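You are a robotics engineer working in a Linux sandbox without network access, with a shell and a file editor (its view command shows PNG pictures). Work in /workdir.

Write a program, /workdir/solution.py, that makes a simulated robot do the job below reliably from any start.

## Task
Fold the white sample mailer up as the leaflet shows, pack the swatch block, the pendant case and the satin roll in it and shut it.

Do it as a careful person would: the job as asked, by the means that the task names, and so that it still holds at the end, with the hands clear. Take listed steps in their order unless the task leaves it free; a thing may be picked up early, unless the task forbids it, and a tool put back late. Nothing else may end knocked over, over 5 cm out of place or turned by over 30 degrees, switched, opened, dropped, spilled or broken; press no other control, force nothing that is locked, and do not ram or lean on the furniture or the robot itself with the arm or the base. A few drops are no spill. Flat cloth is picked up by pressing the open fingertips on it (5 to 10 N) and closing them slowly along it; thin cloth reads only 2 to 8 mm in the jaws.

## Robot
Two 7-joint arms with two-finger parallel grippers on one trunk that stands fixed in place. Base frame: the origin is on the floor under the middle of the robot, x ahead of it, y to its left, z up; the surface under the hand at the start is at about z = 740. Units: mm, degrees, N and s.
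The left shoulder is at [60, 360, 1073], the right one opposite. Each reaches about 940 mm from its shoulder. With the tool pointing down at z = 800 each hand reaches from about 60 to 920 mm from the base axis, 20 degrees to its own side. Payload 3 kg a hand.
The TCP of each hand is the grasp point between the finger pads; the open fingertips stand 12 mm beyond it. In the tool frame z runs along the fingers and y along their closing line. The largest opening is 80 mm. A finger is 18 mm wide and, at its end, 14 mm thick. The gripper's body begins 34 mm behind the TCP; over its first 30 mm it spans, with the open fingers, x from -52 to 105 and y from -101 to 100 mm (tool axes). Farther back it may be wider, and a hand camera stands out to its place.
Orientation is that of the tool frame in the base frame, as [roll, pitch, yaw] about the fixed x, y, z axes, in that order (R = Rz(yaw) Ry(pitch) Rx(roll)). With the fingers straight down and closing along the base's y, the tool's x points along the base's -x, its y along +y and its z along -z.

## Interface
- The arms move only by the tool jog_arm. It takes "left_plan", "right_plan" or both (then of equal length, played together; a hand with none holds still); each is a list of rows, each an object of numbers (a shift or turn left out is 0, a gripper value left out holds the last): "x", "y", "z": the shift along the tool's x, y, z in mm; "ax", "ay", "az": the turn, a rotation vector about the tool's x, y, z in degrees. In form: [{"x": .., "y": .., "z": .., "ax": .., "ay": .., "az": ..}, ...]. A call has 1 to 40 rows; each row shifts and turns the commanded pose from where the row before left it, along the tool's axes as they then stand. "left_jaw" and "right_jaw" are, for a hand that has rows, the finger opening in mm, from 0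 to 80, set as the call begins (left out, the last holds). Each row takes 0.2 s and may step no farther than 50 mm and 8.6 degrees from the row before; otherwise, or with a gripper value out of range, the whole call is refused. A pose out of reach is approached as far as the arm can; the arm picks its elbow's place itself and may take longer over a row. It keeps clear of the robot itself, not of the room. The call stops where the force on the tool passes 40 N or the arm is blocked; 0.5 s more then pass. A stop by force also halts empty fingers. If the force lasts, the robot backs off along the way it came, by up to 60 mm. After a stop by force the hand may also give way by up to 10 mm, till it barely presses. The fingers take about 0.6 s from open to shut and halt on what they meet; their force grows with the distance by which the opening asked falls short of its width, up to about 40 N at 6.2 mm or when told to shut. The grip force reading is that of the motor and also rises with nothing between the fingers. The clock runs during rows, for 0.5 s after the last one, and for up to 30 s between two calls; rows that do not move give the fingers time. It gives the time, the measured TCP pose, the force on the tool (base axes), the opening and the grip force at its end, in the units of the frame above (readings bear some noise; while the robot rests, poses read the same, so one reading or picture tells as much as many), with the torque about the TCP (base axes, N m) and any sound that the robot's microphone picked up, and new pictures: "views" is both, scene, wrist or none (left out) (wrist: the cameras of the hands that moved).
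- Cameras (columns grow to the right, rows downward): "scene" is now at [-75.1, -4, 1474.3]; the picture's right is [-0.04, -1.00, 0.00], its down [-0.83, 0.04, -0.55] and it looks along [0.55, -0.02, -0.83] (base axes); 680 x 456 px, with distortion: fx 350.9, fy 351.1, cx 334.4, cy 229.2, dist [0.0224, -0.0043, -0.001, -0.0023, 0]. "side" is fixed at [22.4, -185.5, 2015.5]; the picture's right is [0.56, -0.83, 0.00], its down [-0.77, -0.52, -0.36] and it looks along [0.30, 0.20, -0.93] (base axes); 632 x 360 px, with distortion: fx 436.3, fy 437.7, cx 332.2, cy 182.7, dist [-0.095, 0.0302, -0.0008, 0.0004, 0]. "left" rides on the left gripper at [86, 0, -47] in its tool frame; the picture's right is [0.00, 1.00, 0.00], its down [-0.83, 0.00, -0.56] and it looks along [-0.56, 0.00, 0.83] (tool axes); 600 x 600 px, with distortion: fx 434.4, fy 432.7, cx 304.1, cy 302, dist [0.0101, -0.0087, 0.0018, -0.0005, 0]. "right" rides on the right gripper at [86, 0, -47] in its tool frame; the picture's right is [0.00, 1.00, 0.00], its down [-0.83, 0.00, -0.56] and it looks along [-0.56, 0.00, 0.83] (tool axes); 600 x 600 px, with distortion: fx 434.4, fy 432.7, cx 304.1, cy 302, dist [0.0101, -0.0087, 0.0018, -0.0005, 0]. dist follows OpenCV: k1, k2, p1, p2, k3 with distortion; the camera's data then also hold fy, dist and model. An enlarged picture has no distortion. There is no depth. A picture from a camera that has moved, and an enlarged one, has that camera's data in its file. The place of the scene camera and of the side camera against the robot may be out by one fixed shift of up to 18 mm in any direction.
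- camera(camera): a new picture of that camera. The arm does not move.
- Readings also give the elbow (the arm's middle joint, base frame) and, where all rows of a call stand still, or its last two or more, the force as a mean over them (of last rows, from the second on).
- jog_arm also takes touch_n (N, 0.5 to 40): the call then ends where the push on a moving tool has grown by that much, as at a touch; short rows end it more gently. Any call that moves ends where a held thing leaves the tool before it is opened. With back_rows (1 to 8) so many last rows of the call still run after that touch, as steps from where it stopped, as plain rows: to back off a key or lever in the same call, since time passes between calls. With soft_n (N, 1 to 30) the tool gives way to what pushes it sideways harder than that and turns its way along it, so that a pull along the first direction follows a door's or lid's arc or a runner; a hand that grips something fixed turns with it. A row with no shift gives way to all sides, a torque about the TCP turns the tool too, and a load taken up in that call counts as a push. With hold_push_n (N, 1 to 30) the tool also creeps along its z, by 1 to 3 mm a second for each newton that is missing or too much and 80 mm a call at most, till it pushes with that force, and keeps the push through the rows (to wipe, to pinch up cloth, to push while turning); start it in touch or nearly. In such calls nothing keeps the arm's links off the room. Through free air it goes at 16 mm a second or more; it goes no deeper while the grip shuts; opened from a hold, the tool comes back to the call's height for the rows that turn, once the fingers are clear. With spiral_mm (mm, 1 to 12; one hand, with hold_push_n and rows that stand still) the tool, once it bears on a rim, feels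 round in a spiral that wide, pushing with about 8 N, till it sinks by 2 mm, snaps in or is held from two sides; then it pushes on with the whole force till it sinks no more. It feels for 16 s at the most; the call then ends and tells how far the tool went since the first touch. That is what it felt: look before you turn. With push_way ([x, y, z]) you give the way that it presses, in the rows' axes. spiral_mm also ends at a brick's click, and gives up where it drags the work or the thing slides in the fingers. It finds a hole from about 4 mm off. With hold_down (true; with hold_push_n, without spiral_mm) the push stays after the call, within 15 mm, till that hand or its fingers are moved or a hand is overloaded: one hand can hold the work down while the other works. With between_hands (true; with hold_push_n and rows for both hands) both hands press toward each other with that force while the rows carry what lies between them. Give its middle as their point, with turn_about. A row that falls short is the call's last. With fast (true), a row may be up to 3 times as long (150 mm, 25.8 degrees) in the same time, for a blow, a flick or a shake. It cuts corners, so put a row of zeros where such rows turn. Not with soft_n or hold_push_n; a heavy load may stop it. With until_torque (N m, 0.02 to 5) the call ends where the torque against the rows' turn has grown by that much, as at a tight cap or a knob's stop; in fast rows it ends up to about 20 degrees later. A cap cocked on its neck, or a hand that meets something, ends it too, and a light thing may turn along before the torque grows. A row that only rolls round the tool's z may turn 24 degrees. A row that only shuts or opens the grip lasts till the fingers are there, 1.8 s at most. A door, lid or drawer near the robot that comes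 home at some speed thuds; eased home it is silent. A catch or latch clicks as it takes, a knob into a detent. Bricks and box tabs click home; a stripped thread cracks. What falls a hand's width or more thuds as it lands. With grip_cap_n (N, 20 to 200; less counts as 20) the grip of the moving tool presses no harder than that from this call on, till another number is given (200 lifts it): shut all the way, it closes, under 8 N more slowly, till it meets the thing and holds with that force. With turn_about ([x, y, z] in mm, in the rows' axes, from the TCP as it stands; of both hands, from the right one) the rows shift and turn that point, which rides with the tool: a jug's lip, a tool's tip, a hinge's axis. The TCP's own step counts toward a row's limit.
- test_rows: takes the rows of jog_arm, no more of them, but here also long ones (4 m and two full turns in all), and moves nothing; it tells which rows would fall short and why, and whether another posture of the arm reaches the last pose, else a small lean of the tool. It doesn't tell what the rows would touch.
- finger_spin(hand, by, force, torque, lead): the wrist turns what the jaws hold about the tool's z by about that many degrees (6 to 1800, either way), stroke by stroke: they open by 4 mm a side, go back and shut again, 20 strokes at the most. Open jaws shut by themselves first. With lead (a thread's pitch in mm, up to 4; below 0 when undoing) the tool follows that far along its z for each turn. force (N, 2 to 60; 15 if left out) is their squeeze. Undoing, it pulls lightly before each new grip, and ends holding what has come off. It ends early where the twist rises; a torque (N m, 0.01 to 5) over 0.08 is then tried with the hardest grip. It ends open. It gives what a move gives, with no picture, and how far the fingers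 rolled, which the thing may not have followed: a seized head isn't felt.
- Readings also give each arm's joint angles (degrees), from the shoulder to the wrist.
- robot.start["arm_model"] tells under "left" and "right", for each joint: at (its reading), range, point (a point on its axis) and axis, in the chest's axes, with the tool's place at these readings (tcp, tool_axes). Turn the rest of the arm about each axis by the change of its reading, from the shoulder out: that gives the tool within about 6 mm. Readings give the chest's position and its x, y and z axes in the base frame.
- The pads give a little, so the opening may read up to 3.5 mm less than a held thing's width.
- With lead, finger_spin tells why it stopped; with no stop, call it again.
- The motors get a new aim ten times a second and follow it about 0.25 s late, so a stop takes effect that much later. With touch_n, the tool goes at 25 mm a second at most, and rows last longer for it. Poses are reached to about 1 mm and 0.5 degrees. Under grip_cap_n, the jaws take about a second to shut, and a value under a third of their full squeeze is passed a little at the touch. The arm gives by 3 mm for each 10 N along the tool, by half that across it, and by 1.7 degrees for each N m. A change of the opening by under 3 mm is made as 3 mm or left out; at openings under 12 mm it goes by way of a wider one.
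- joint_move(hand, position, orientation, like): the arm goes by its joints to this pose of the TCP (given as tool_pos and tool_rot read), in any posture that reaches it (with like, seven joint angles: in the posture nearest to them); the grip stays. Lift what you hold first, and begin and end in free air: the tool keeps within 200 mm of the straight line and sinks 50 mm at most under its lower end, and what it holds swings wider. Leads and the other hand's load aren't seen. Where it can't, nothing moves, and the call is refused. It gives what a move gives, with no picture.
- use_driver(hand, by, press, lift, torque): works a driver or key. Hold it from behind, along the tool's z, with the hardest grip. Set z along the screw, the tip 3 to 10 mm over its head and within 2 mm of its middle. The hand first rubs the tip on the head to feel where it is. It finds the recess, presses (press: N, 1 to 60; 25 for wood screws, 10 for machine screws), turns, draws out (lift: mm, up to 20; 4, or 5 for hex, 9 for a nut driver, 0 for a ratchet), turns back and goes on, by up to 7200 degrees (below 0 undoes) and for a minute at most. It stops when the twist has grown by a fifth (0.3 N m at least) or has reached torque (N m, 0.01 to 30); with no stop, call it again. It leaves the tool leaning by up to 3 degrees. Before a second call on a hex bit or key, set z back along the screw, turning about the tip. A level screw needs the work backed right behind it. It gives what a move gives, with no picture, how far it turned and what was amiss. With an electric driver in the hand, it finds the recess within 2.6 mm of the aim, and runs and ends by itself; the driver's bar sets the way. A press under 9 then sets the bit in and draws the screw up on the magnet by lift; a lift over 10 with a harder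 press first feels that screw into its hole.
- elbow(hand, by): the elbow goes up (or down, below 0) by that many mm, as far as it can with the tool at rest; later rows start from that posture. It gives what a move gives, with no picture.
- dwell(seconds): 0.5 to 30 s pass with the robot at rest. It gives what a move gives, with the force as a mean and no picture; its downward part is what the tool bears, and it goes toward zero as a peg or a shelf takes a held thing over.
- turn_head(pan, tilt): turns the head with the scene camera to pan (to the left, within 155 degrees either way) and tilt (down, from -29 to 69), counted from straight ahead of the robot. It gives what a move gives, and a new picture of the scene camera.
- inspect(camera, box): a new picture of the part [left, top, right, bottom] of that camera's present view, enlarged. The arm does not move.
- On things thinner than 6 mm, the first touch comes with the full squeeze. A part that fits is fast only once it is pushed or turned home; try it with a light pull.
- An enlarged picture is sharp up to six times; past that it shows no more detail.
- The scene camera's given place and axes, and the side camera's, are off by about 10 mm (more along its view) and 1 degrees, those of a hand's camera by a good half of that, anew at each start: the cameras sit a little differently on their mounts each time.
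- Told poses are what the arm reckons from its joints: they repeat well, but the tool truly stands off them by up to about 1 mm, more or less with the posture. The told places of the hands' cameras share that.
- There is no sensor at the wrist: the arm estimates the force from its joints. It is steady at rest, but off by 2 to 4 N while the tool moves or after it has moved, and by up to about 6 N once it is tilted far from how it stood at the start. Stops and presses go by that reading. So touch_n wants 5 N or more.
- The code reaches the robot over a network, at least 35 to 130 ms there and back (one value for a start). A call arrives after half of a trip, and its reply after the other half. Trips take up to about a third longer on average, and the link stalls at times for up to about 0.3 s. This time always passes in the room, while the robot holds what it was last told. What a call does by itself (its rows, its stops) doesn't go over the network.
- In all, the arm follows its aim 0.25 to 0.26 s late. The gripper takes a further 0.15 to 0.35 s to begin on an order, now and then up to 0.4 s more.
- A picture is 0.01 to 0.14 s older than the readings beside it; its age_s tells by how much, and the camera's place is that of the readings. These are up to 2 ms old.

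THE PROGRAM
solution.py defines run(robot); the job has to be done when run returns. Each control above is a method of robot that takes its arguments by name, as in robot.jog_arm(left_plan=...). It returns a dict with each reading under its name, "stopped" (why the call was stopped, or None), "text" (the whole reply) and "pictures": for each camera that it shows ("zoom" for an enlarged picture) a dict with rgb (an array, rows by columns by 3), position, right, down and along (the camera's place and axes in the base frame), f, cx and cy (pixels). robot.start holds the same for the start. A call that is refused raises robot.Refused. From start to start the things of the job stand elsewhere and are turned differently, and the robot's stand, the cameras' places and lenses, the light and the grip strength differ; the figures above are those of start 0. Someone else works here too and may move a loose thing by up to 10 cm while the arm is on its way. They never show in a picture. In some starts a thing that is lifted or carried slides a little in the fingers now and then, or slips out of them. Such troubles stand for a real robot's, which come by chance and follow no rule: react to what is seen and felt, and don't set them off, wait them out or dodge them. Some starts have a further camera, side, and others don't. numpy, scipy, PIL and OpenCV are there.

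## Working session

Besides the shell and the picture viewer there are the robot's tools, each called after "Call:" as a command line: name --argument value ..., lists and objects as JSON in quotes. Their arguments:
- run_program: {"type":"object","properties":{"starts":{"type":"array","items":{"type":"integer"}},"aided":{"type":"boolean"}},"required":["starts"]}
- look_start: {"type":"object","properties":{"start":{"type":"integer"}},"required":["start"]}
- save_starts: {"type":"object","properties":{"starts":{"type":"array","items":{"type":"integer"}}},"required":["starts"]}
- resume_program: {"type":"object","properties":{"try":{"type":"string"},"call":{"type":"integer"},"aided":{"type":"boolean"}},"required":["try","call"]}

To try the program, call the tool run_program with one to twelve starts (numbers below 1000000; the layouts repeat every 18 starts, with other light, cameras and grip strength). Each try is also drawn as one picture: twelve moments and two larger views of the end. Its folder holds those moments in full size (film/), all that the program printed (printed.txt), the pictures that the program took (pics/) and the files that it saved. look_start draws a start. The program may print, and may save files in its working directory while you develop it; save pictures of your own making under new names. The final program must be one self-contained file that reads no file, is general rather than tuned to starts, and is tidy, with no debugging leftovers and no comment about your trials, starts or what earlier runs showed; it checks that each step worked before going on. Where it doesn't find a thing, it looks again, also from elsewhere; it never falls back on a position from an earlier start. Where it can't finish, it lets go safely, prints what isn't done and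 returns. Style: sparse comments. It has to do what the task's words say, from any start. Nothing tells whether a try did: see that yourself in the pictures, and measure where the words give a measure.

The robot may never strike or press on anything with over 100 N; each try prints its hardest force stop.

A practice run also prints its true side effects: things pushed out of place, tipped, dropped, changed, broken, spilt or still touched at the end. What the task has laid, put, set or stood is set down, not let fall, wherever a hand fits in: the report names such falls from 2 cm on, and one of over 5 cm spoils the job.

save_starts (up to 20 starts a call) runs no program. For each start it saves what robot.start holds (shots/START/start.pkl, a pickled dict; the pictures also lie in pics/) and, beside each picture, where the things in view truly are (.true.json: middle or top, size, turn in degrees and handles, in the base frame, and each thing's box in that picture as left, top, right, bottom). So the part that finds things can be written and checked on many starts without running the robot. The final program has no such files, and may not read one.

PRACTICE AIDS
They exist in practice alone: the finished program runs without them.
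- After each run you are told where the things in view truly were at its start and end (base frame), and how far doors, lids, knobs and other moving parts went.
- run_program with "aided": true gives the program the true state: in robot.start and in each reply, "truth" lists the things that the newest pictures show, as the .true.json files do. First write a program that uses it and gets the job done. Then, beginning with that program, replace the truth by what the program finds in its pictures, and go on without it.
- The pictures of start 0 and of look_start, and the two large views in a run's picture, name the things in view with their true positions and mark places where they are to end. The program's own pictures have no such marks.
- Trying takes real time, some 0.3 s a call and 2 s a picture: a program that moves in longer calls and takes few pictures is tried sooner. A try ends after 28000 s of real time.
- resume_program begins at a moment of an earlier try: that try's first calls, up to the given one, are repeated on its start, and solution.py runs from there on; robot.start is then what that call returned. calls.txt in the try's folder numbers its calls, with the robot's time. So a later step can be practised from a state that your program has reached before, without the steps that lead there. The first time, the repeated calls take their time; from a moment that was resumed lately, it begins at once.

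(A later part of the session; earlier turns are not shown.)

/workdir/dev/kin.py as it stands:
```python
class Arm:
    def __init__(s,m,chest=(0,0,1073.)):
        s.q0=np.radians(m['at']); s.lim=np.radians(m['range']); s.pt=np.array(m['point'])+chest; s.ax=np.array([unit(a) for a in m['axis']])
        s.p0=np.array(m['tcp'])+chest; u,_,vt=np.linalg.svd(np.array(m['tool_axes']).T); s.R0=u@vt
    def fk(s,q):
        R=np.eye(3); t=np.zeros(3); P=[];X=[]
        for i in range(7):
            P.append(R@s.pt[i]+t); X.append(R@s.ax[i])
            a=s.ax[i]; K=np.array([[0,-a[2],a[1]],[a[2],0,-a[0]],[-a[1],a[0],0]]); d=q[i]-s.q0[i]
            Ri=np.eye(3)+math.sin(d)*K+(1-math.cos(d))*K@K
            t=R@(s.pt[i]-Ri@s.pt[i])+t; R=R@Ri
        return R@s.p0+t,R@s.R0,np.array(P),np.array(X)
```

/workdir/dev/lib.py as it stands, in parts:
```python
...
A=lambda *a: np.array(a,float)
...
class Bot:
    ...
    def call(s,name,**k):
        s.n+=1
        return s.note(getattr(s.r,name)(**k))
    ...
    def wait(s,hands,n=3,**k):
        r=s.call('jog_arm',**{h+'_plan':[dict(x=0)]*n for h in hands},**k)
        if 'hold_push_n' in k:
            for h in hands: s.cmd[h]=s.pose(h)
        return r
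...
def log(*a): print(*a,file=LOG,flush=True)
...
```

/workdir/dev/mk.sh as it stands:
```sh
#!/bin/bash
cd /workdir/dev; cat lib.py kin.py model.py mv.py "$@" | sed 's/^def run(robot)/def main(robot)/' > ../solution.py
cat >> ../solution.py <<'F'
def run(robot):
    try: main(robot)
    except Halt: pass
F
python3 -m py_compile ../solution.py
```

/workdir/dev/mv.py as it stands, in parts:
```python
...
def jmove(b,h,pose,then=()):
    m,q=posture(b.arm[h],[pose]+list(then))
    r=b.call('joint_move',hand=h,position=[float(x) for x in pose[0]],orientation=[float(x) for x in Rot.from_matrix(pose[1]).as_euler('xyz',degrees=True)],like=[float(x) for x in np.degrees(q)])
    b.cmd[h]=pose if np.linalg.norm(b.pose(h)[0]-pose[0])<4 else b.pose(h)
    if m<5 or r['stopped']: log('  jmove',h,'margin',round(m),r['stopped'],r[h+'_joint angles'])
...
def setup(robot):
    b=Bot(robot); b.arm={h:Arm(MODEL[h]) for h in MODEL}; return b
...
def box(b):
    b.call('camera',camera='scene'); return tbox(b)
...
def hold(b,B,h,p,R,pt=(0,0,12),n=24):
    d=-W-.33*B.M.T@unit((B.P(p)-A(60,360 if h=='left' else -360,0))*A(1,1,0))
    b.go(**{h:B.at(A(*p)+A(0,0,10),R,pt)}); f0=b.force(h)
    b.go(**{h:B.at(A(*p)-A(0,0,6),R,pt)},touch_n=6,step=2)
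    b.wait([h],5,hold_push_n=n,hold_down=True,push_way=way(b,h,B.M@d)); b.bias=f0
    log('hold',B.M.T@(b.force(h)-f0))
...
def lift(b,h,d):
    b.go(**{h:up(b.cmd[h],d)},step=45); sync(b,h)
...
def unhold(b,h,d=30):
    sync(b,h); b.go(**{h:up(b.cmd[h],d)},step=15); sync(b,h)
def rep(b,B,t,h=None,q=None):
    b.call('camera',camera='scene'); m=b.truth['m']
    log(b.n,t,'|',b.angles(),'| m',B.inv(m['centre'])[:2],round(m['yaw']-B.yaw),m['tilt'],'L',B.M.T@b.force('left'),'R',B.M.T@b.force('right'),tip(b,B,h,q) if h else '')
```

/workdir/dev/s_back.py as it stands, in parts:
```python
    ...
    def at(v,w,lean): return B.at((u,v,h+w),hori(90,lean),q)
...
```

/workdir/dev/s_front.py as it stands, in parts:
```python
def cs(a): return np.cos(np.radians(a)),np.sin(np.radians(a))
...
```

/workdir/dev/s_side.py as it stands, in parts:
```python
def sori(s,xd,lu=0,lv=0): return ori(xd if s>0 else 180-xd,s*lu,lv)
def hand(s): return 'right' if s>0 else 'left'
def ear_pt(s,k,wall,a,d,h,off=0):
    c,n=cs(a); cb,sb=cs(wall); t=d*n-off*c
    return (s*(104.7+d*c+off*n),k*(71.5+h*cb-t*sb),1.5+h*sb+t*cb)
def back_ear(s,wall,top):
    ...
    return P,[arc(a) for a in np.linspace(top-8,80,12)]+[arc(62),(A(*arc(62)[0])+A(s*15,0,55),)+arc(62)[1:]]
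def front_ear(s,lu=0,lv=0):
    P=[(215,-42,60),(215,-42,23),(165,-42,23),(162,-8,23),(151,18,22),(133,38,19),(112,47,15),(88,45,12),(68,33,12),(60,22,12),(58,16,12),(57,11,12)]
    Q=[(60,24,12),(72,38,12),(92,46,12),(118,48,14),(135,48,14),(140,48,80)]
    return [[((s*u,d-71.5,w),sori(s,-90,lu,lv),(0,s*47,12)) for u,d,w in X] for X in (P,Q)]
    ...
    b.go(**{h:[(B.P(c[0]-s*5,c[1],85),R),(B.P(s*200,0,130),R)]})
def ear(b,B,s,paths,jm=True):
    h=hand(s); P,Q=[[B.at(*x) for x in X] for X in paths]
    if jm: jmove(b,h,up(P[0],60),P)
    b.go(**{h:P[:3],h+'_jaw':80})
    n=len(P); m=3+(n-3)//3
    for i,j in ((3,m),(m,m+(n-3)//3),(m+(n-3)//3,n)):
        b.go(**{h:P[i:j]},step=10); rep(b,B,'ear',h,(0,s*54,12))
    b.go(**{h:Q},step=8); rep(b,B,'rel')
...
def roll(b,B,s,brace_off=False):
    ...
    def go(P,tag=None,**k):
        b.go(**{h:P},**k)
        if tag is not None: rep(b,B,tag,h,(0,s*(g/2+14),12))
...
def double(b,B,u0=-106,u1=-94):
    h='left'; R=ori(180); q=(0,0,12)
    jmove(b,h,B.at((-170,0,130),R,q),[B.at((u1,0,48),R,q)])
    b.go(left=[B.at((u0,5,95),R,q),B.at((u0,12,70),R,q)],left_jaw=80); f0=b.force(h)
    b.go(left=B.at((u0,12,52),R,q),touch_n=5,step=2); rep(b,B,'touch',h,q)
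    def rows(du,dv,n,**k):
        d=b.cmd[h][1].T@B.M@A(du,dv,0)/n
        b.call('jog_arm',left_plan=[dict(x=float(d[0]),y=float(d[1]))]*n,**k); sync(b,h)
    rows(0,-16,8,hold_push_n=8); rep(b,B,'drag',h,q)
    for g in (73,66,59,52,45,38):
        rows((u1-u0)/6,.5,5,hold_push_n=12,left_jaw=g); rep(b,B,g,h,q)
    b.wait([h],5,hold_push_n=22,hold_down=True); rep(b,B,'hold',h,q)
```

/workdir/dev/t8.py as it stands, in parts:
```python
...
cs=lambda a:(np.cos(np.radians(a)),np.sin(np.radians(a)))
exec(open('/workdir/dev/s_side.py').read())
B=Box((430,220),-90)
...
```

Call:
resume_program --try "037_start3" --call 79 --aided true

```text
start 3: the program ran to its end; ended at 170 s after 26 calls; force stops 1, the hardest at 40 N; side effects: sample mailer is still touched; sample mailer left front ear is still touched; sample mailer left roll is still touched; sample mailer left inner is still touched; picture: runs/047_start3/film.png
truly, at the start (base frame, mm): white sample mailer middle [355.0, 95.0, 741.0], turned -101.0 degrees; swatch block middle [497.0, -161.0, 758.0], turned 12.0 degrees; white sample mailer inside top [359.0, 94.0, 743.0], turned -101.0 degrees; pendant case middle [510.0, -245.0, 758.0], turned 5.0 degrees; satin roll middle [522.0, -329.0, 758.0], turned 9.0 degrees; white sample mailer back wall middle [452.0, 76.0, 741.0], turned to -0.0 degrees (shut 90.0, open 0.0); mailing box lid middle [797.0, -336.0, 900.0], turned to 25.8 degrees (shut 0.0, open 125.0); white sample mailer lid middle [546.0, 58.0, 741.0], turned to 0.0 degrees (shut 90.0, open 0.0); white sample mailer left lid wing middle [572.0, 172.0, 741.0], turned to 0.0 degrees (shut 90.0, open 0.0); white sample mailer left back ear middle [477.0, 211.0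, 741.0], turned to 0.0 degrees (shut 90.0, open 0.0); white sample mailer right lid wing middle [527.0, -57.0, 741.0], turned to 0.0 degrees (shut 90.0, open 0.0); white sample mailer right back ear middle [424.0, -58.0, 741.0], turned to 0.0 degrees (shut 90.0, open 0.0); white sample mailer tuck flap middle [637.0, 40.0, 741.0], turned to 0.0 degrees (shut 90.0, open 0.0); white sample mailer left outer wall middle [381.0, 228.0, 741.0], turned to 0.0 degrees (shut 90.0, open 0.0); white sample mailer right outer wall middle [329.0, -37.0, 741.0], turned to 0.0 degrees (shut 90.0, open 0.0); white sample mailer left wall top middle [387.0, 257.0, 741.0], turned to 0.0 degrees (shut 90.0, open 0.0)
truly, at the end (base frame, mm): white sample mailer middle [429.0, 214.0, 741.0], turned -89.0 degrees; swatch block middle [497.0, -161.0, 758.0], turned 12.0 degrees; white sample mailer inside top [433.0, 214.0, 743.0], turned -89.0 degrees; pendant case middle [510.0, -245.0, 758.0], turned 5.0 degrees; satin roll middle [522.0, -329.0, 758.0], turned 9.0 degrees; white sample mailer left outer wall middle [428.0, 349.0, 742.0], turned to 0.0 degrees (shut 90.0, open 0.0); white sample mailer left front ear middle [366.0, 293.0, 771.0], turned to 144.7 degrees (shut 90.0, open 0.0); white sample mailer left wall top middle [427.0, 379.0, 742.0], turned to -0.3 degrees (shut 90.0, open 0.0); white sample mailer right outer wall middle [430.0, 79.0, 742.0], turned to 0.2 degrees (shut 90.0, open 0.0); white sample mailer left inner wall middle [427.0, 409.0, 742.0], turned to 0.3 degrees (shut 90.0, open 0.0); white sample mailer right wall top middle [431.0, 50.0, 742.0], turned to -0.0 degrees (shut 90.0, open 0.0); white sample mailer left back ear middle [486.0, 321.0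, 780.0], turned to 88.6 degrees (shut 90.0, open 0.0); white sample mailer right front ear middle [350.0, 77.0, 765.0], turned to -0.9 degrees (shut 90.0, open 0.0); white sample mailer front wall middle [349.0, 214.0, 766.0], turned to 71.2 degrees (shut 90.0, open 0.0); white sample mailer right back ear middle [516.0, 78.0, 763.0], turned to -0.8 degrees (shut 90.0, open 0.0); white sample mailer back wall middle [515.0, 215.0, 764.0], turned to 57.2 degrees (shut 90.0, open 0.0)
truly, parts that move: white sample mailer back wall turns from 90 (shut) to 0 (open) degrees: -0 at the start, -0 to 133.5 on the way, 57.2 at the end; mailing box lid turns from 0 (shut) to 125 (open) degrees: 25.8 at the start, 25.8 to 25.8 on the way, 25.8 at the end; white sample mailer lid turns from 90 (shut) to 0 (open) degrees: 0 at the start, -6.4 to 22.2 on the way, -0.7 at the end; white sample mailer left lid wing turns from 90 (shut) to 0 (open) degrees: 0 at the start, 0 to 0.1 on the way, 0.1 at the end; white sample mailer left back ear turns from 90 (shut) to 0 (open) degrees: 0 at the start, -0.9 to 171.5 on the way, 88.6 at the end; white sample mailer right lid wing turns from 90 (shut) to 0 (open) degrees: 0 at the start, 0 to 0.2 on the way, 0.2 at the end; white sample mailer right back ear turns from 90 (shut) to 0 (open) degrees: 0 at the start, -0.9 to 0.3 on the way, -0.8 at the end; white sample mailer tuck flap turns from 90 (shut) to 0 (open) degrees: 0 at the start, -2.4 to 3.8 on the way, -2.4 at the end
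```

```bash
cd /workdir; d=$(ls -d runs/* | tail -1); echo $d; cat $d/log.txt
```

```text
runs/047_start3
hold [-5.4  0.2 22.1]
11 ear | B=66 F=76 Lbe=58 | m [0. 0.] 0 0 L [-0.7 -0.7  2.8] R [-4.2 -1.  21.4] [-134.7   47.    52.4]
13 ear | B=65 F=76 Lbe=123 | m [0. 0.] 0 0 L [-1.5 -2.2  2.7] R [-4.9 -1.2 20.9] [-81.   41.8  47.9]
15 ear | B=57 F=76 Lbe=171 | m [0. 0.] 0 0 L [-1.3 -3.5  1.3] R [-4.2 -1.1 21.2] [-55.7  71.5  28.8]
17 rel | B=57 F=76 Lbe=89 | m [0. 0.] 0 0 L [ 0.8 -2.  -0.8] R [-3.6 -1.1 21.2] 
20 ear | B=57 F=90 Lfe=69 | m [0. 0.] 0 0 L [-2.2 -1.6  0.9] R [-3.7 -1.5 21.5] [-126.8  -33.4   20.2]
22 ear | B=57 F=79 Lbe=89 Lfe=142 | m [ 2. -0.] 0 0 L [-9.1  4.6 10.8] R [ 0.1 -2.  21.9] [-64.8 -34.5  15.8]
24 ear | B=57 F=73 Lbe=89 Lfe=160 | m [ 4. -4.] 3 0 L [-5.9  8.1 10.8] R [ 2.5 -3.8 23.9] [-52.  -56.1  15.9]
  stopped: 25 stopped in row 6 (right hand): the force on the tool passed its limit at 40 N (the readings are from
HALT B=57 F=71 Lbe=89 Lfe=144 [429.0, 214.0, 741.0] -89.0
```

```bash
cd /workdir; ls runs/047_start3/pics | tail -5; ls runs/047_start3/film; tail -4 runs/047_start3/calls.txt | cut -c1-400; cat dev/mon.py
```

```text
126_scene.png
128_scene.json
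128_scene.png
130_scene.json
130_scene.png
00_47s.png
01_58s.png
02_75s.png
03_90s.png
04_102s.png
05_117s.png
06_130s.png
07_149s.png
08_151s.png
09_159s.png
10_168s.png
11_170s.png
102 167.9 s jog_arm
103 167.9 s camera
104 169.6 s jog_arm
105 169.7 s camera
import sys,glob
from PIL import Image
fs=sys.argv[2:]; H=int(sys.argv[1]); im=[Image.open(f).convert('RGB') for f in fs]; im=[m.resize((m.width*H//m.height,H)) for m in im]
n=len(im); c=n if n<=3 else (n+1)//2 if n<=8 else 4; w=max(m.width for m in im)
o=Image.new('RGB',(w*c,H*((n+c-1)//c)))
for i,m in enumerate(im): o.paste(m,(i%c*w,i//c*H))
o.save('/workdir/pics/a.png')
```

View /workdir/runs/047_start3/film.png

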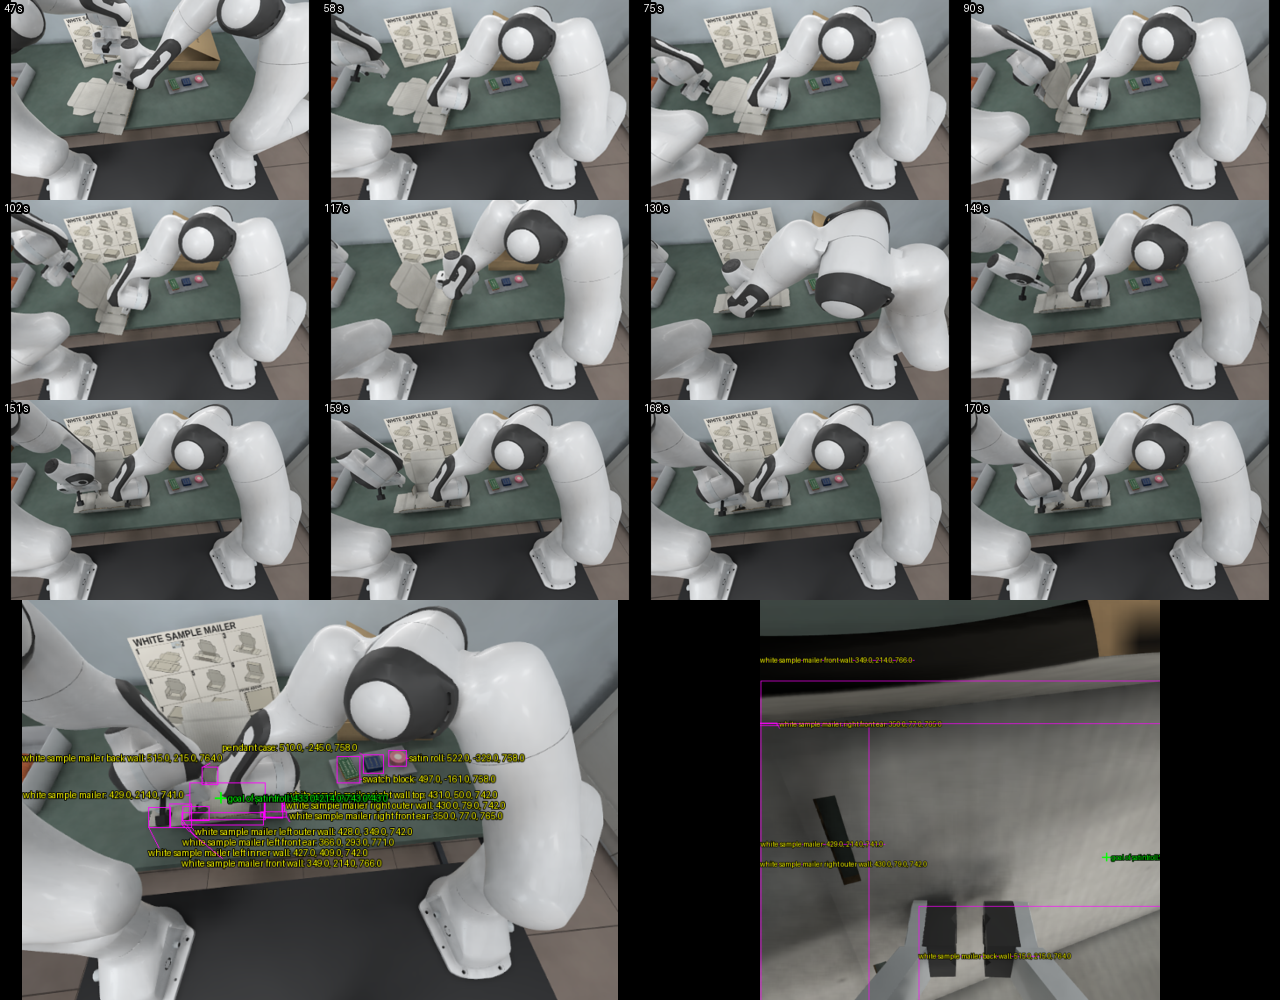

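```bash
cd /workdir/dev; python3 - <<'F'
import re
s=open('s_side.py').read()
a=s.index("def front_ear"); b=s.index("def ear(b")
s=s[:a]+'''def front_ear(s,wall,top,lu=0,lv=0):
    R=sori(s,-90,lu,lv); q=(0,s*47,12)
    def arc(a,x=0):
        c,n=cs(a); return (ear_pt(s,-1,wall,a,np.interp(a,(130,170),(50,46)),30,9*abs(c)+7*abs(n)+1.5+x),R,q)
    p=A(*arc(0,16)[0])
    P=[(p+A(s*20,0,60),R,q),(p+A(s*20,0,0),R,q),(p,R,q)]+[arc(a) for a in np.linspace(0,top,15)]
    return P,[arc(a) for a in np.linspace(top-8,80,12)]+[arc(66),(A(*arc(66)[0])+A(s*15,0,55),R,q)]
def brace(b,B,s,first=True):
    h=hand(s); R=sori(s,-90,8); p=(s*135,0,3); q=(0,0,12)
    if first: jmove(b,h,B.at((s*150,0,130),R,q),[B.at(p,R,q)])
    b.go(**{h:B.at((s*135,0,80),R,q),h+'_jaw':0})
    hold(b,B,h,p,R,q,n=20)
def away(b,B,s):
    h=hand(s); unhold(b,h,14); p,R=b.cmd[h]
    b.go(**{h:(B.P(s*190,0,110),R)})
'''+s[b:]
open('s_side.py','w').write(s)
F
cat > e20.py <<'F'
def run(robot):
    b=setup(robot); B=box(b)
    brace(b,B,1)
    ear(b,B,-1,back_ear(-1,58,172))
    ear(b,B,-1,front_ear(-1,72,172,5,8),jm=False)
    double(b,B)
F
./mk.sh s_front.py s_back.py s_side.py e20.py
```

```text
(no output)
```

Call:
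resume_program --try "037_start3" --call 79 --aided true

```text
start 3: the program ran to its end; ended at 192 s after 45 calls; force stops 0; side effects: sample mailer left front ear is still touched; sample mailer left back ear is still touched; sample mailer right side is still touched; sample mailer lid is still touched; picture: runs/048_start3/film.png
truly, at the start (base frame, mm): white sample mailer middle [355.0, 95.0, 741.0], turned -101.0 degrees; swatch block middle [497.0, -161.0, 758.0], turned 12.0 degrees; white sample mailer inside top [359.0, 94.0, 743.0], turned -101.0 degrees; pendant case middle [510.0, -245.0, 758.0], turned 5.0 degrees; satin roll middle [522.0, -329.0, 758.0], turned 9.0 degrees; white sample mailer back wall middle [452.0, 76.0, 741.0], turned to -0.0 degrees (shut 90.0, open 0.0); mailing box lid middle [797.0, -336.0, 900.0], turned to 25.8 degrees (shut 0.0, open 125.0); white sample mailer lid middle [546.0, 58.0, 741.0], turned to 0.0 degrees (shut 90.0, open 0.0); white sample mailer left lid wing middle [572.0, 172.0, 741.0], turned to 0.0 degrees (shut 90.0, open 0.0); white sample mailer left back ear middle [477.0, 211.0, 741.0], turned to 0.0 degrees (shut 90.0, open 0.0); white sample mailer right lid wing middle [527.0, -57.0, 741.0], turned to 0.0 degrees (shut 90.0, open 0.0); white sample mailer right back ear middle [424.0, -58.0, 741.0], turned to 0.0 degrees (shut 90.0, open 0.0); white sample mailer tuck flap middle [637.0, 40.0, 741.0], turned to 0.0 degrees (shut 90.0, open 0.0); white sample mailer left outer wall middle [381.0, 228.0, 741.0], turned to 0.0 degrees (shut 90.0, open 0.0); white sample mailer right outer wall middle [329.0, -37.0, 741.0], turned to 0.0 degrees (shut 90.0, open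 0.0); white sample mailer left wall top middle [387.0, 257.0, 741.0], turned to 0.0 degrees (shut 90.0, open 0.0)
truly, at the end (base frame, mm): white sample mailer middle [429.0, 220.0, 741.0], turned -90.0 degrees; swatch block middle [497.0, -161.0, 758.0], turned 12.0 degrees; white sample mailer inside top [433.0, 220.0, 743.0], turned -90.0 degrees; pendant case middle [510.0, -245.0, 758.0], turned 5.0 degrees; satin roll middle [522.0, -329.0, 758.0], turned 9.0 degrees; white sample mailer right outer wall middle [429.0, 85.0, 741.0], turned to -0.1 degrees (shut 90.0, open 0.0); white sample mailer right wall top middle [429.0, 55.0, 741.0], turned to 0.7 degrees (shut 90.0, open 0.0); white sample mailer left front ear middle [386.0, 319.0, 770.0], turned to 99.6 degrees (shut 90.0, open 0.0); white sample mailer left back ear middle [475.0, 319.0, 773.0], turned to 100.2 degrees (shut 90.0, open 0.0); white sample mailer right inner wall middle [429.0, 25.0, 742.0], turned to -0.0 degrees (shut 90.0, open 0.0); white sample mailer right front ear middle [354.0, 83.0, 767.0], turned to -0.9 degrees (shut 90.0, open 0.0); white sample mailer left outer wall middle [429.0, 355.0, 741.0], turned to 0.0 degrees (shut 90.0, open 0.0); white sample mailer right back ear middle [506.0, 83.0, 766.0], turned to -0.8 degrees (shut 90.0, open 0.0); white sample mailer left wall top middle [429.0, 385.0, 742.0], turned to -0.0 degrees (shut 90.0, open 0.0); white sample mailer left inner wall middle [429.0, 414.0, 742.0], turned to -0.0 degrees (shut 90.0, open 0.0); white sample mailer left lid wing middle [535.0, 336.0, 862.0], turned to 0.1 degrees (shut 90.0, open 0.0)
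truly, parts that move: white sample mailer back wall turns from 90 (shut) to 0 (open) degrees: -0 at the start, -0 to 60.4 on the way, 56.4 at the end; mailing box lid turns from 0 (shut) to 125 (open) degrees: 25.8 at the start, 25.8 to 25.8 on the way, 25.8 at the end; white sample mailer lid turns from 90 (shut) to 0 (open) degrees: 0 at the start, -0.7 to 0 on the way, -0.7 at the end; white sample mailer left lid wing turns from 90 (shut) to 0 (open) degrees: 0 at the start, 0 to 0.1 on the way, 0.1 at the end; white sample mailer left back ear turns from 90 (shut) to 0 (open) degrees: 0 at the start, -0.9 to 171 on the way, 100.2 at the end; white sample mailer right lid wing turns from 90 (shut) to 0 (open) degrees: 0 at the start, 0 to 0.2 on the way, 0.2 at the end; white sample mailer right back ear turns from 90 (shut) to 0 (open) degrees: 0 at the start, -0.9 to 0 on the way, -0.8 at the end; white sample mailer tuck flap turns from 90 (shut) to 0 (open) degrees: 0 at the start, -2.4 to 0 on the way, -2.3 at the end
```

```bash
cd /workdir; d=$(ls -d runs/* | tail -1); echo $d; cat $d/log.txt
```

```text
runs/048_start3
hold [ 0.   1.  21.5]
10 ear | F=76 Lbe=57 | m [-1.  0.] 0 1 L [-0.6 -1.8  0.2] R [-1.4  1.5 19.6] [-134.2   47.6   52.7]
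12 ear | Lbe=123 | m [-1.  0.] 0 0 L [-1.4 -2.1  2. ] R [-1.5  0.8 20.2] [-80.8  41.9  48.6]
14 ear | B=56 Lbe=171 | m [-1.  0.] 0 0 L [-0.8 -3.1  1.4] R [-1.   1.2 20.4] [-55.8  71.   28.2]
16 rel | Lbe=88 | m [-1.  0.] 0 0 L [ 0.2 -0.5  0.8] R [-0.6  1.4 20. ] 
19 ear | F=84 Lbe=88 Lfe=44 | m [-1.  0.] 0 1 L [-2.7 -2.1 -1.1] R [-0.9  1.7 19.9] [-140.7  -53.5   40. ]
21 ear | F=82 Lbe=88 Lfe=113 | m [-1.  0.] 0 1 L [-2.9 -0.8 -0.3] R [-1.2  1.6 19.6] [-91.4 -32.9  46.2]
23 ear | F=71 Lbe=88 Lfe=170 | m [-1.  0.] 0 0 L [-2.2  0.4 -0.7] R [-0.9  1.7 19.6] [-54.2 -64.1  36.4]
25 rel | F=69 Lbe=88 Lfe=87 | m [-1.  0.] 0 0 L [-1.  -1.  -0.6] R [-1.1  1.8 19.5] 
29 touch | Lbe=88 Lfe=87 | m [-1.  0.] 0 0 L [ 0.5 -1.4  1.1] R [-0.5  1.4 20.1] [-105.6   11.7   66.4]
31 drag | Lbe=88 Lfe=87 | m [-1.  0.] 0 0 L [0.6 2.1 6.5] R [-0.7  1.8 19.7] [-106.    -2.    61.8]
33 73 | Lbe=90 Lfe=90 | m [-1.  0.] 0 0 L [-2.  -1.1 10.2] R [-0.4  1.4 20. ] [-104.1   -2.3   60.9]
35 66 | Lbe=93 Lfe=93 | m [-1.  0.] 0 0 L [-0.7 -1.9 11. ] R [-0.8  1.5 19.9] [-102.    -2.    59.7]
37 59 | Lbe=95 Lfe=96 | m [-1.  0.] 0 0 L [-0.4 -2.  11.7] R [-0.9  1.5 20. ] [-99.8  -1.4  58.3]
39 52 | Lbe=96 Lfe=97 | m [-1.  0.] 0 0 L [-0.1 -3.9 11.8] R [-0.8  1.7 19.7] [-98.5  -1.4  56.6]
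41 45 | Lbe=98 Lfe=99 | m [-1.  0.] 0 0 L [-1.  -2.6 11.2] R [-0.7  1.6 19.7] [-96.1  -0.6  55.2]
43 38 | Lbe=99 Lfe=98 | m [-1.  0.] 0 0 L [-1.6 -3.6 11.8] R [-0.7  1.7 19.6] [-94.9  -0.5  54. ]
45 hold | Lbe=100 Lfe=100 | m [-1.  0.] 0 0 L [-0.  -5.  21.9] R [-1.   1.9 19.4] [-93.9   0.2  52.6]
```

```bash
cd /workdir/dev; python3 - <<'F'
s=open('s_side.py').read()
s=s.replace("rows(0,-16,8,hold_push_n=8)","rows(0,-16,8,hold_push_n=12)").replace("hold_push_n=12,left_jaw=g","hold_push_n=22,left_jaw=g")
open('s_side.py','w').write(s)
s=open('mv.py').read()
s=s.replace("    b.call('camera',camera='scene'); m=b.truth['m']\n    log(b.n,t,'|'","    b.call('camera',camera='scene'); b.call('camera',camera='side'); m=b.truth['m']\n    log(b.n,t,'|'")
s=s.replace("def rep(b,B,t,h=None,q=None):","def rep(b,B,t,h=None,q=None):")
open('mv.py','w').write(s)
F
grep -n "" ../runs/048_start3/calls.txt | sed -n '100,110p' | cut -c1-100
cat > e21.py <<'F'
def run(robot):
    b=setup(robot); B=box(b)
    double(b,B)
    away(b,B,1)
    ear(b,B,1,back_ear(1,90,172))
    ear(b,B,1,front_ear(1,90,172,5,0),jm=False)
    roll(b,B,1)
F
./mk.sh s_front.py s_back.py s_side.py e21.py
```

```text
100:100 163.2 s camera
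101:101 165.6 s jog_arm
102:102 165.6 s camera
103:103 170.6 s jog_arm
104:104 170.6 s camera
105:105 173.3 s joint_move
106:106 174.7 s jog_arm
107:107 175.9 s jog_arm
108:108 176.0 s camera
109:109 178.2 s jog_arm
110:110 178.2 s camera
```

Call:
resume_program --try "048_start3" --call 104 --aided true

```text
start 3: the program ran to its end; ended at 259 s after 110 calls; force stops 0; side effects: sample mailer left front ear is still touched; sample mailer left back ear is still touched; sample mailer lid is still touched; picture: runs/049_start3/film.png
truly, at the start (base frame, mm): white sample mailer middle [355.0, 95.0, 741.0], turned -101.0 degrees; swatch block middle [497.0, -161.0, 758.0], turned 12.0 degrees; white sample mailer inside top [359.0, 94.0, 743.0], turned -101.0 degrees; pendant case middle [510.0, -245.0, 758.0], turned 5.0 degrees; satin roll middle [522.0, -329.0, 758.0], turned 9.0 degrees; white sample mailer back wall middle [452.0, 76.0, 741.0], turned to -0.0 degrees (shut 90.0, open 0.0); mailing box lid middle [797.0, -336.0, 900.0], turned to 25.8 degrees (shut 0.0, open 125.0); white sample mailer lid middle [546.0, 58.0, 741.0], turned to 0.0 degrees (shut 90.0, open 0.0); white sample mailer left lid wing middle [572.0, 172.0, 741.0], turned to 0.0 degrees (shut 90.0, open 0.0); white sample mailer left back ear middle [477.0, 211.0, 741.0], turned to 0.0 degrees (shut 90.0, open 0.0); white sample mailer right lid wing middle [527.0, -57.0, 741.0], turned to 0.0 degrees (shut 90.0, open 0.0); white sample mailer right back ear middle [424.0, -58.0, 741.0], turned to 0.0 degrees (shut 90.0, open 0.0); white sample mailer tuck flap middle [637.0, 40.0, 741.0], turned to 0.0 degrees (shut 90.0, open 0.0); white sample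 mailer left outer wall middle [381.0, 228.0, 741.0], turned to 0.0 degrees (shut 90.0, open 0.0); white sample mailer right outer wall middle [329.0, -37.0, 741.0], turned to 0.0 degrees (shut 90.0, open 0.0); white sample mailer left wall top middle [387.0, 257.0, 741.0], turned to 0.0 degrees (shut 90.0, open 0.0)
truly, at the end (base frame, mm): white sample mailer middle [429.0, 221.0, 741.0], turned -90.0 degrees; swatch block middle [497.0, -161.0, 758.0], turned 12.0 degrees; white sample mailer inside top [433.0, 221.0, 743.0], turned -90.0 degrees; pendant case middle [510.0, -245.0, 758.0], turned 5.0 degrees; satin roll middle [522.0, -329.0, 758.0], turned 9.0 degrees; white sample mailer right inner wall middle [428.0, 102.0, 806.0], turned to 34.6 degrees (shut 90.0, open 0.0); white sample mailer left back ear middle [473.0, 316.0, 770.0], turned to 106.8 degrees (shut 90.0, open 0.0); white sample mailer left front ear middle [389.0, 317.0, 766.0], turned to 105.9 degrees (shut 90.0, open 0.0); white sample mailer right wall top middle [428.0, 80.0, 786.0], turned to 55.3 degrees (shut 90.0, open 0.0); white sample mailer left outer wall middle [430.0, 356.0, 742.0], turned to 0.1 degrees (shut 90.0, open 0.0); white sample mailer right outer wall middle [428.0, 96.0, 762.0], turned to 51.3 degrees (shut 90.0, open 0.0); white sample mailer right front ear middle [389.0, 116.0, 766.0], turned to 88.9 degrees (shut 90.0, open 0.0); white sample mailer left wall top middle [430.0, 386.0, 742.0], turned to -0.0 degrees (shut 90.0, open 0.0); white sample mailer right lid wing middle [538.0, 104.0, 859.0], turned to 0.2 degrees (shut 90.0, open 0.0); white sample mailer left inner wall middle [430.0, 415.0, 742.0], turned to -0.0 degrees (shut 90.0, open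 0.0); white sample mailer front wall middle [358.0, 221.0, 768.0], turned to 90.8 degrees (shut 90.0, open 0.0)
truly, parts that move: white sample mailer back wall turns from 90 (shut) to 0 (open) degrees: -0 at the start, -0 to 85.7 on the way, 84.9 at the end; mailing box lid turns from 0 (shut) to 125 (open) degrees: 25.8 at the start, 25.8 to 25.8 on the way, 25.8 at the end; white sample mailer lid turns from 90 (shut) to 0 (open) degrees: 0 at the start, -19.4 to 0 on the way, -19.4 at the end; white sample mailer left lid wing turns from 90 (shut) to 0 (open) degrees: 0 at the start, 0 to 0.1 on the way, 0.1 at the end; white sample mailer left back ear turns from 90 (shut) to 0 (open) degrees: 0 at the start, -0.9 to 171 on the way, 106.8 at the end; white sample mailer right lid wing turns from 90 (shut) to 0 (open) degrees: 0 at the start, 0 to 0.2 on the way, 0.2 at the end; white sample mailer right back ear turns from 90 (shut) to 0 (open) degrees: 0 at the start, -0.9 to 168.1 on the way, 90 at the end; white sample mailer tuck flap turns from 90 (shut) to 0 (open) degrees: 0 at the start, -2.4 to 0 on the way, -2.3 at the end
```

```bash
cd /workdir; d=$(ls -d runs/* | tail -1); echo $d; cat $d/log.txt
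```

```text
runs/049_start3
6 touch | Lbe=88 Lfe=87 | m [0. 0.] 0 0 L [ 0.1 -1.8  1. ] R [-0.5  1.6 19.8] [-105.9   11.9   66.4]
9 drag | Lbe=88 Lfe=88 | m [0. 0.] 0 0 L [-0.4  2.9 11.2] R [-1.1  1.5 20. ] [-106.    -1.1   61.7]
12 73 | Lbe=89 Lfe=89 | m [0. 0.] 0 0 L [-2.8  0.3 22.7] R [-0.9  1.8 19.7] [-105.1   -0.4   60.4]
15 66 | Lbe=92 Lfe=92 | m [0. 0.] 0 0 L [-2.  -1.  20.6] R [-1.   1.7 19.6] [-102.7   -0.4   58.9]
18 59 | Lbe=97 Lfe=97 | m [0. 0.] 0 0 L [-0.2 -3.2 23.2] R [-0.8  2.  19.4] [-99.2   0.3  56.8]
21 52 | Lbe=99 Lfe=99 | m [0. 0.] 0 0 L [-0.6 -3.3 20.6] R [-0.9  1.9 19.5] [-97.9   0.3  55.3]
24 45 | Lbe=101 Lfe=100 | m [0. 0.] 0 0 L [-0.4 -4.8 22.6] R [-1.   2.1 19.4] [-96.1   1.3  52.7]
27 38 | B=83 Lbe=103 Lfe=102 | m [0. 0.] 0 0 L [-2.4 -1.9 20.1] R [-0.8  1.7 19.6] [-94.1   2.2  50.3]
30 hold | B=84 Lbe=103 Lfe=102 | m [0. 0.] 0 0 L [-0.5 -2.3 21.6] R [-0.7  1.8 19.6] [-93.9   2.3  49.9]
37 ear | B=84 Lbe=104 Lfe=103 Rbe=61 | m [0. 0.] 0 0 L [ 0.9 -2.6 21. ] R [ 1.3  0.8 -0.3] [135.1  24.1  32.3]
40 ear | B=84 Lbe=104 Lfe=103 Rbe=119 | m [0. 0.] 0 0 L [ 0.8 -2.7 21.5] R [ 2.1 -0.3 -0.7] [80.3 18.8 29.9]
43 ear | B=84 Lbe=104 Lfe=103 Rbe=168 | m [0. 0.] 0 0 L [ 1.  -3.1 22. ] R [ 2.2 -1.5 -0.9] [55.4 53.9 29.1]
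46 rel | B=84 Lbe=104 Lfe=103 Rbe=87 | m [0. 0.] 0 0 L [ 1.2 -2.7 21.1] R [ 1.2 -0.5 -0.9] 
50 ear | B=84 Lbe=104 Lfe=103 Rbe=87 Rfe=48 | m [0. 0.] 0 0 L [ 1.7 -2.9 21.4] R [ 1.2 -2.5 -1.9] [140.9 -42.7  33. ]
53 ear | B=84 Lbe=104 Lfe=103 Rbe=87 Rfe=110 | m [0. 0.] 0 0 L [ 2.  -2.8 21.7] R [ 1.8 -0.3 -1.1] [ 91.6 -21.1  33.4]
56 ear | F=90 Lbe=104 Lfe=103 Rbe=86 Rfe=172 | m [0. 0.] 0 0 L [ 1.2 -3.5 21.8] R [ 0.5  2.4 -1.7] [ 55.2 -54.2  33.7]
59 rel | B=84 F=90 Lbe=104 Lfe=103 Rfe=89 | m [0. 0.] 0 0 L [ 0.9 -3.  21.1] R [-0.1  1.7 -2.3] 
table 0.6148348112444637
66 pre | B=84 F=90 Lbe=105 Lfe=104 | m [0. 0.] 0 0 L [ 0.7 -2.9 22.4] R [ 8.7 -0.9  0.7] [218.9  -0.3   0.6]
69 lift | B=84 F=90 Lbe=105 Lfe=105 Ri=15 Ro=4 Rt=21 | m [0. 0.] 0 0 L [-0.6 -2.1 21.3] R [ 7.9 -0.9  1.1] [205.2   0.2  38.7]
72 low | B=84 F=91 Lbe=106 Lfe=105 Ri=2 Rt=6 | m [-1.  0.] 0 0 L [ 1.  -3.  22.5] R [ 0.3  0.6 -0.1] [226.   -0.1   0.6]
75 38 | B=84 F=91 Lbe=106 Lfe=105 Ri=13 Ro=25 Rt=20 | m [-1.  0.] 0 0 L [ 0.3 -2.3 21.7] R [ 4.  -1.4 -1.1] [188.1  -0.   62.4]
78 76 | B=84 F=91 Lbe=106 Lfe=105 Rbe=86 Rfe=89 Ri=9 Ro=65 Rt=16 | m [-1.  0.] 0 0 L [ 0.8 -2.5 22.3] R [ 3.3 -0.4 -1.2] [132.1  -0.1  98.2]
81 100 | B=84 Lbe=106 Lfe=105 Rbe=90 Rfe=90 Ri=8 Ro=90 Rt=15 | m [-1.  0.] 0 0 L [ 2.  -2.6 22. ] R [ 2.9  1.  -0.3] [90.3  0.1 99.3]
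84 150 | B=84 Lbe=106 Lfe=106 Rfe=90 Ri=14 Ro=90 Rt=50 | m [-1.  0.] 0 0 L [ 1.4 -2.9 22.3] R [3.4 0.6 0. ] [64.3  0.5 79.4]
87 182 | B=85 F=91 Lbe=106 Lfe=106 Rfe=90 Ri=14 Ro=90 Rt=86 | m [-1.  0.] 0 0 L [ 1.  -3.4 21.8] R [ 1.3 -0.2  3.6] [57.1  0.8 53.4]
90 h6 | B=85 F=90 Lbe=106 Lfe=106 Rfe=90 Ri=20 Ro=90 Rt=92 | m [-1.  0.] 0 0 L [ 1.6 -4.3 22.4] R [-0.4  0.1  4.8] [58.6  0.4 47. ]
93 44 | B=85 F=90 Lbe=107 Lfe=106 Rfe=90 Ri=22 Ro=90 Rt=94 | m [-1.  0.] 0 0 L [ 2.2 -5.5 21.8] R [0.1 2.  2.6] [59.8  0.4 44. ]
gap 43.9 0.6
96 35 | B=86 F=90 Lbe=107 Lfe=106 Rfe=90 Ri=33 Ro=90 Rt=97 | m [-1.  0.] 0 0 L [ 2.7 -5.1 21.2] R [-1.2 -0.8  3.6] [62.8  0.4 36.9]
gap 35.6 1.4
99 26 | B=86 F=90 Lbe=107 Lfe=106 Rfe=90 Ri=49 Ro=90 Rt=97 | m [-1.  0.] 0 0 L [ 2.8 -4.4 21.4] R [-2.7  0.   2.3] [68.9  0.  30.6]
gap 26.2 1.7
102 18 | B=86 F=90 Lbe=107 Lfe=106 Rfe=90 Ri=64 Ro=90 Rt=96 | m [-1.  0.] 0 0 L [ 3.5 -3.8 21.3] R [ 0.1 -2.3  3.2] [76.2  0.6 27. ]
gap 19.6 12.3
105 10 | B=85 F=90 Lbe=107 Lfe=106 Rfe=90 Ri=66 Ro=89 Rt=94 | m [-1.  0.] 0 0 L [ 2.7 -3.7 21.4] R [-7.5 -0.6  4.9] [81.   0.4 27.1]
gap 18.6 18.2
110 done | F=91 Lbe=107 Lfe=106 Rfe=89 Ri=35 Ro=51 Rt=55 | m [-1.  0.] 0 0 L [ 2.4 -2.6 20.6] R [ 0.1 -0.3 -2.2] 
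```

```bash
cd /workdir/dev; cat > e22.py <<'F'
def run(robot):
    b=setup(robot); B=box(b); s=1; h='right'; v=0; z=.6
    def inn(u,w,l,g): return B.at((s*u,v,w+z),sori(s,-90,l),(0,s*g/2,12))
    for g,u,w,l,cap in ((35,77,22,3,20),(28,83,16,1,20),(22,88,13,0,20),(8,95,12.5,0,20),(0,97,12.5,0,28),(0,99,12.5,0,35),(0,100,12.5,0,200)):
        b.go(right=[inn(u,w,l,g if g>8 else 109.5-u)]*4,right_jaw=g,grip_cap_n=cap); rep(b,B,g,h,(0,s*b.last[h+'_finger_gap']/2,12)); log('gap',b.last[h+'_finger_gap'],b.last[h+'_grasp_force'])
    b.call('camera',camera=h)
    b.wait([h],4,**{h+'_jaw':40}); lift(b,h,60); rep(b,B,'done')
F
./mk.sh s_front.py s_back.py s_side.py e22.py
```

```text
(no output)
```

Call:
resume_program --try "049_start3" --call 200 --aided true

```text
start 3: the program ran to its end; ended at 267 s after 27 calls; force stops 0; side effects: sample mailer left front ear is still touched; sample mailer left back ear is still touched; sample mailer lid is still touched; picture: runs/050_start3/film.png
truly, at the start (base frame, mm): white sample mailer middle [355.0, 95.0, 741.0], turned -101.0 degrees; swatch block middle [497.0, -161.0, 758.0], turned 12.0 degrees; white sample mailer inside top [359.0, 94.0, 743.0], turned -101.0 degrees; pendant case middle [510.0, -245.0, 758.0], turned 5.0 degrees; satin roll middle [522.0, -329.0, 758.0], turned 9.0 degrees; white sample mailer back wall middle [452.0, 76.0, 741.0], turned to -0.0 degrees (shut 90.0, open 0.0); mailing box lid middle [797.0, -336.0, 900.0], turned to 25.8 degrees (shut 0.0, open 125.0); white sample mailer lid middle [546.0, 58.0, 741.0], turned to 0.0 degrees (shut 90.0, open 0.0); white sample mailer left lid wing middle [572.0, 172.0, 741.0], turned to 0.0 degrees (shut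 90.0, open 0.0); white sample mailer left back ear middle [477.0, 211.0, 741.0], turned to 0.0 degrees (shut 90.0, open 0.0); white sample mailer right lid wing middle [527.0, -57.0, 741.0], turned to 0.0 degrees (shut 90.0, open 0.0); white sample mailer right back ear middle [424.0, -58.0, 741.0], turned to 0.0 degrees (shut 90.0, open 0.0); white sample mailer tuck flap middle [637.0, 40.0, 741.0], turned to 0.0 degrees (shut 90.0, open 0.0); white sample mailer left outer wall middle [381.0, 228.0, 741.0], turned to 0.0 degrees (shut 90.0, open 0.0); white sample mailer right outer wall middle [329.0, -37.0, 741.0], turned to 0.0 degrees (shut 90.0, open 0.0); white sample mailer left wall top middle [387.0, 257.0, 741.0], turned to 0.0 degrees (shut 90.0, open 0.0)
truly, at the end (base frame, mm): white sample mailer middle [429.0, 221.0, 741.0], turned -90.0 degrees; swatch block middle [497.0, -161.0, 758.0], turned 12.0 degrees; white sample mailer inside top [433.0, 221.0, 743.0], turned -90.0 degrees; pendant case middle [510.0, -245.0, 758.0], turned 5.0 degrees; satin roll middle [522.0, -329.0, 758.0], turned 9.0 degrees; white sample mailer right wall top middle [429.0, 116.0, 796.0], turned to 69.7 degrees (shut 90.0, open 0.0); white sample mailer left back ear middle [473.0, 316.0, 770.0], turned to 107.1 degrees (shut 90.0, open 0.0); white sample mailer right inner wall middle [429.0, 120.0, 771.0], turned to 108.6 degrees (shut 90.0, open 0.0); white sample mailer left front ear middle [390.0, 317.0, 766.0], turned to 106.1 degrees (shut 90.0, open 0.0); white sample mailer right outer wall middle [429.0, 113.0, 768.0], turned to 89.8 degrees (shut 90.0, open 0.0); white sample mailer right front ear middle [390.0, 116.0, 766.0], turned to 89.6 degrees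 (shut 90.0, open 0.0); white sample mailer left outer wall middle [430.0, 356.0, 742.0], turned to 0.1 degrees (shut 90.0, open 0.0); white sample mailer left wall top middle [430.0, 386.0, 742.0], turned to -0.0 degrees (shut 90.0, open 0.0); white sample mailer right lid wing middle [537.0, 104.0, 860.0], turned to 0.2 degrees (shut 90.0, open 0.0); white sample mailer left inner wall middle [431.0, 415.0, 742.0], turned to -0.0 degrees (shut 90.0, open 0.0); white sample mailer front wall middle [358.0, 222.0, 768.0], turned to 91.2 degrees (shut 90.0, open 0.0)
truly, parts that move: white sample mailer back wall turns from 90 (shut) to 0 (open) degrees: -0 at the start, -0 to 85.7 on the way, 84.5 at the end; mailing box lid turns from 0 (shut) to 125 (open) degrees: 25.8 at the start, 25.8 to 25.8 on the way, 25.8 at the end; white sample mailer lid turns from 90 (shut) to 0 (open) degrees: 0 at the start, -19.4 to 0 on the way, -19.4 at the end; white sample mailer left lid wing turns from 90 (shut) to 0 (open) degrees: 0 at the start, 0 to 0.1 on the way, 0.1 at the end; white sample mailer left back ear turns from 90 (shut) to 0 (open) degrees: 0 at the start, 0 to 107.1 on the way, 107.1 at the end; white sample mailer right lid wing turns from 90 (shut) to 0 (open) degrees: 0 at the start, 0 to 0.2 on the way, 0.2 at the end; white sample mailer right back ear turns from 90 (shut) to 0 (open) degrees: 0 at the start, -0.8 to 168.1 on the way, 89.6 at the end; white sample mailer tuck flap turns from 90 (shut) to 0 (open) degrees: 0 at the start, 0 to 0 on the way, 0 at the end
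```

```bash
cd /workdir; d=$(ls -d runs/* | tail -1); echo $d; cat $d/log.txt
```

```text
runs/050_start3
4 35 | B=86 F=90 Lbe=107 Lfe=106 Rbe=90 Rfe=90 Ri=48 Ro=90 Rt=97 | m [0. 0.] 0 0 L [ 2.8 -4.5 21.3] R [-0.5 -1.   3.7] [77.7 -0.3 22.2]
gap 35.6 0.9
7 28 | B=86 F=90 Lbe=107 Lfe=106 Rbe=90 Rfe=90 Ri=60 Ro=90 Rt=97 | m [0. 0.] 0 0 L [ 2.7 -4.4 21.2] R [-2.4 -0.8  1.1] [84.6  0.6 15.8]
gap 28.3 1.5
10 22 | F=90 Lbe=107 Lfe=106 Rbe=90 Rfe=90 Ri=65 Ro=89 Rt=95 | m [0. 0.] 0 0 L [ 2.8 -3.9 21.2] R [-4.   0.5  5.6] [87.1  0.4 15.8]
gap 23.5 8.9
13 8 | F=91 Lbe=107 Lfe=106 Rbe=90 Rfe=90 Ri=81 Ro=89 Rt=84 | m [0. 0.] 0 0 L [ 2.6 -2.9 21.1] R [-7.   1.4  5.8] [90.1  0.4 16.2]
gap 20.2 18.4
16 0 | F=91 Lbe=107 Lfe=106 Rbe=90 Rfe=90 Ri=109 Ro=90 Rt=69 | m [0. 0.] 0 0 L [ 2.1 -2.5 20.7] R [-1.  -1.4  9.5] [97.   0.2 16.5]
gap 12.7 15.9
19 0 | F=91 Lbe=107 Lfe=106 Rbe=90 Rfe=90 Ri=109 Ro=90 Rt=71 | m [0. 0.] 0 0 L [ 1.8 -3.5 21.5] R [-1.7 -2.4  7.6] [100.6   0.5  15.9]
gap 9.0 37.8
22 0 | F=91 Lbe=107 Lfe=106 Rbe=90 Rfe=90 Ri=109 Ro=90 Rt=71 | m [0. 0.] 0 0 L [ 2.3 -2.5 22. ] R [-1.5 -2.3  6.8] [100.6   0.6  15.9]
gap 9.0 37.8
27 done | F=91 Lbe=107 Lfe=106 Rfe=90 Ri=109 Ro=90 Rt=70 | m [0. 0.] 0 0 L [ 2.  -3.2 22.8] R [ 0.9  0.8 -1. ] 
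```

```bash
cd /workdir; ls runs/050_start3 runs/050_start3/pics | tail -12; grep -il click runs/050_start3/*.txt; f=$(ls runs/050_start3/pics/*right.png | tail -1); g=$(ls runs/050_start3/pics/*scene.png | tail -1); python3 dev/mon.py 456 $f $g; cat runs/050_start3/printed.txt | tail -5
```

```text
256_side.json
256_side.png
258_scene.json
258_scene.png
259_side.json
259_side.png
260_right.json
260_right.png
263_scene.json
263_scene.png
264_side.json
264_side.png
```

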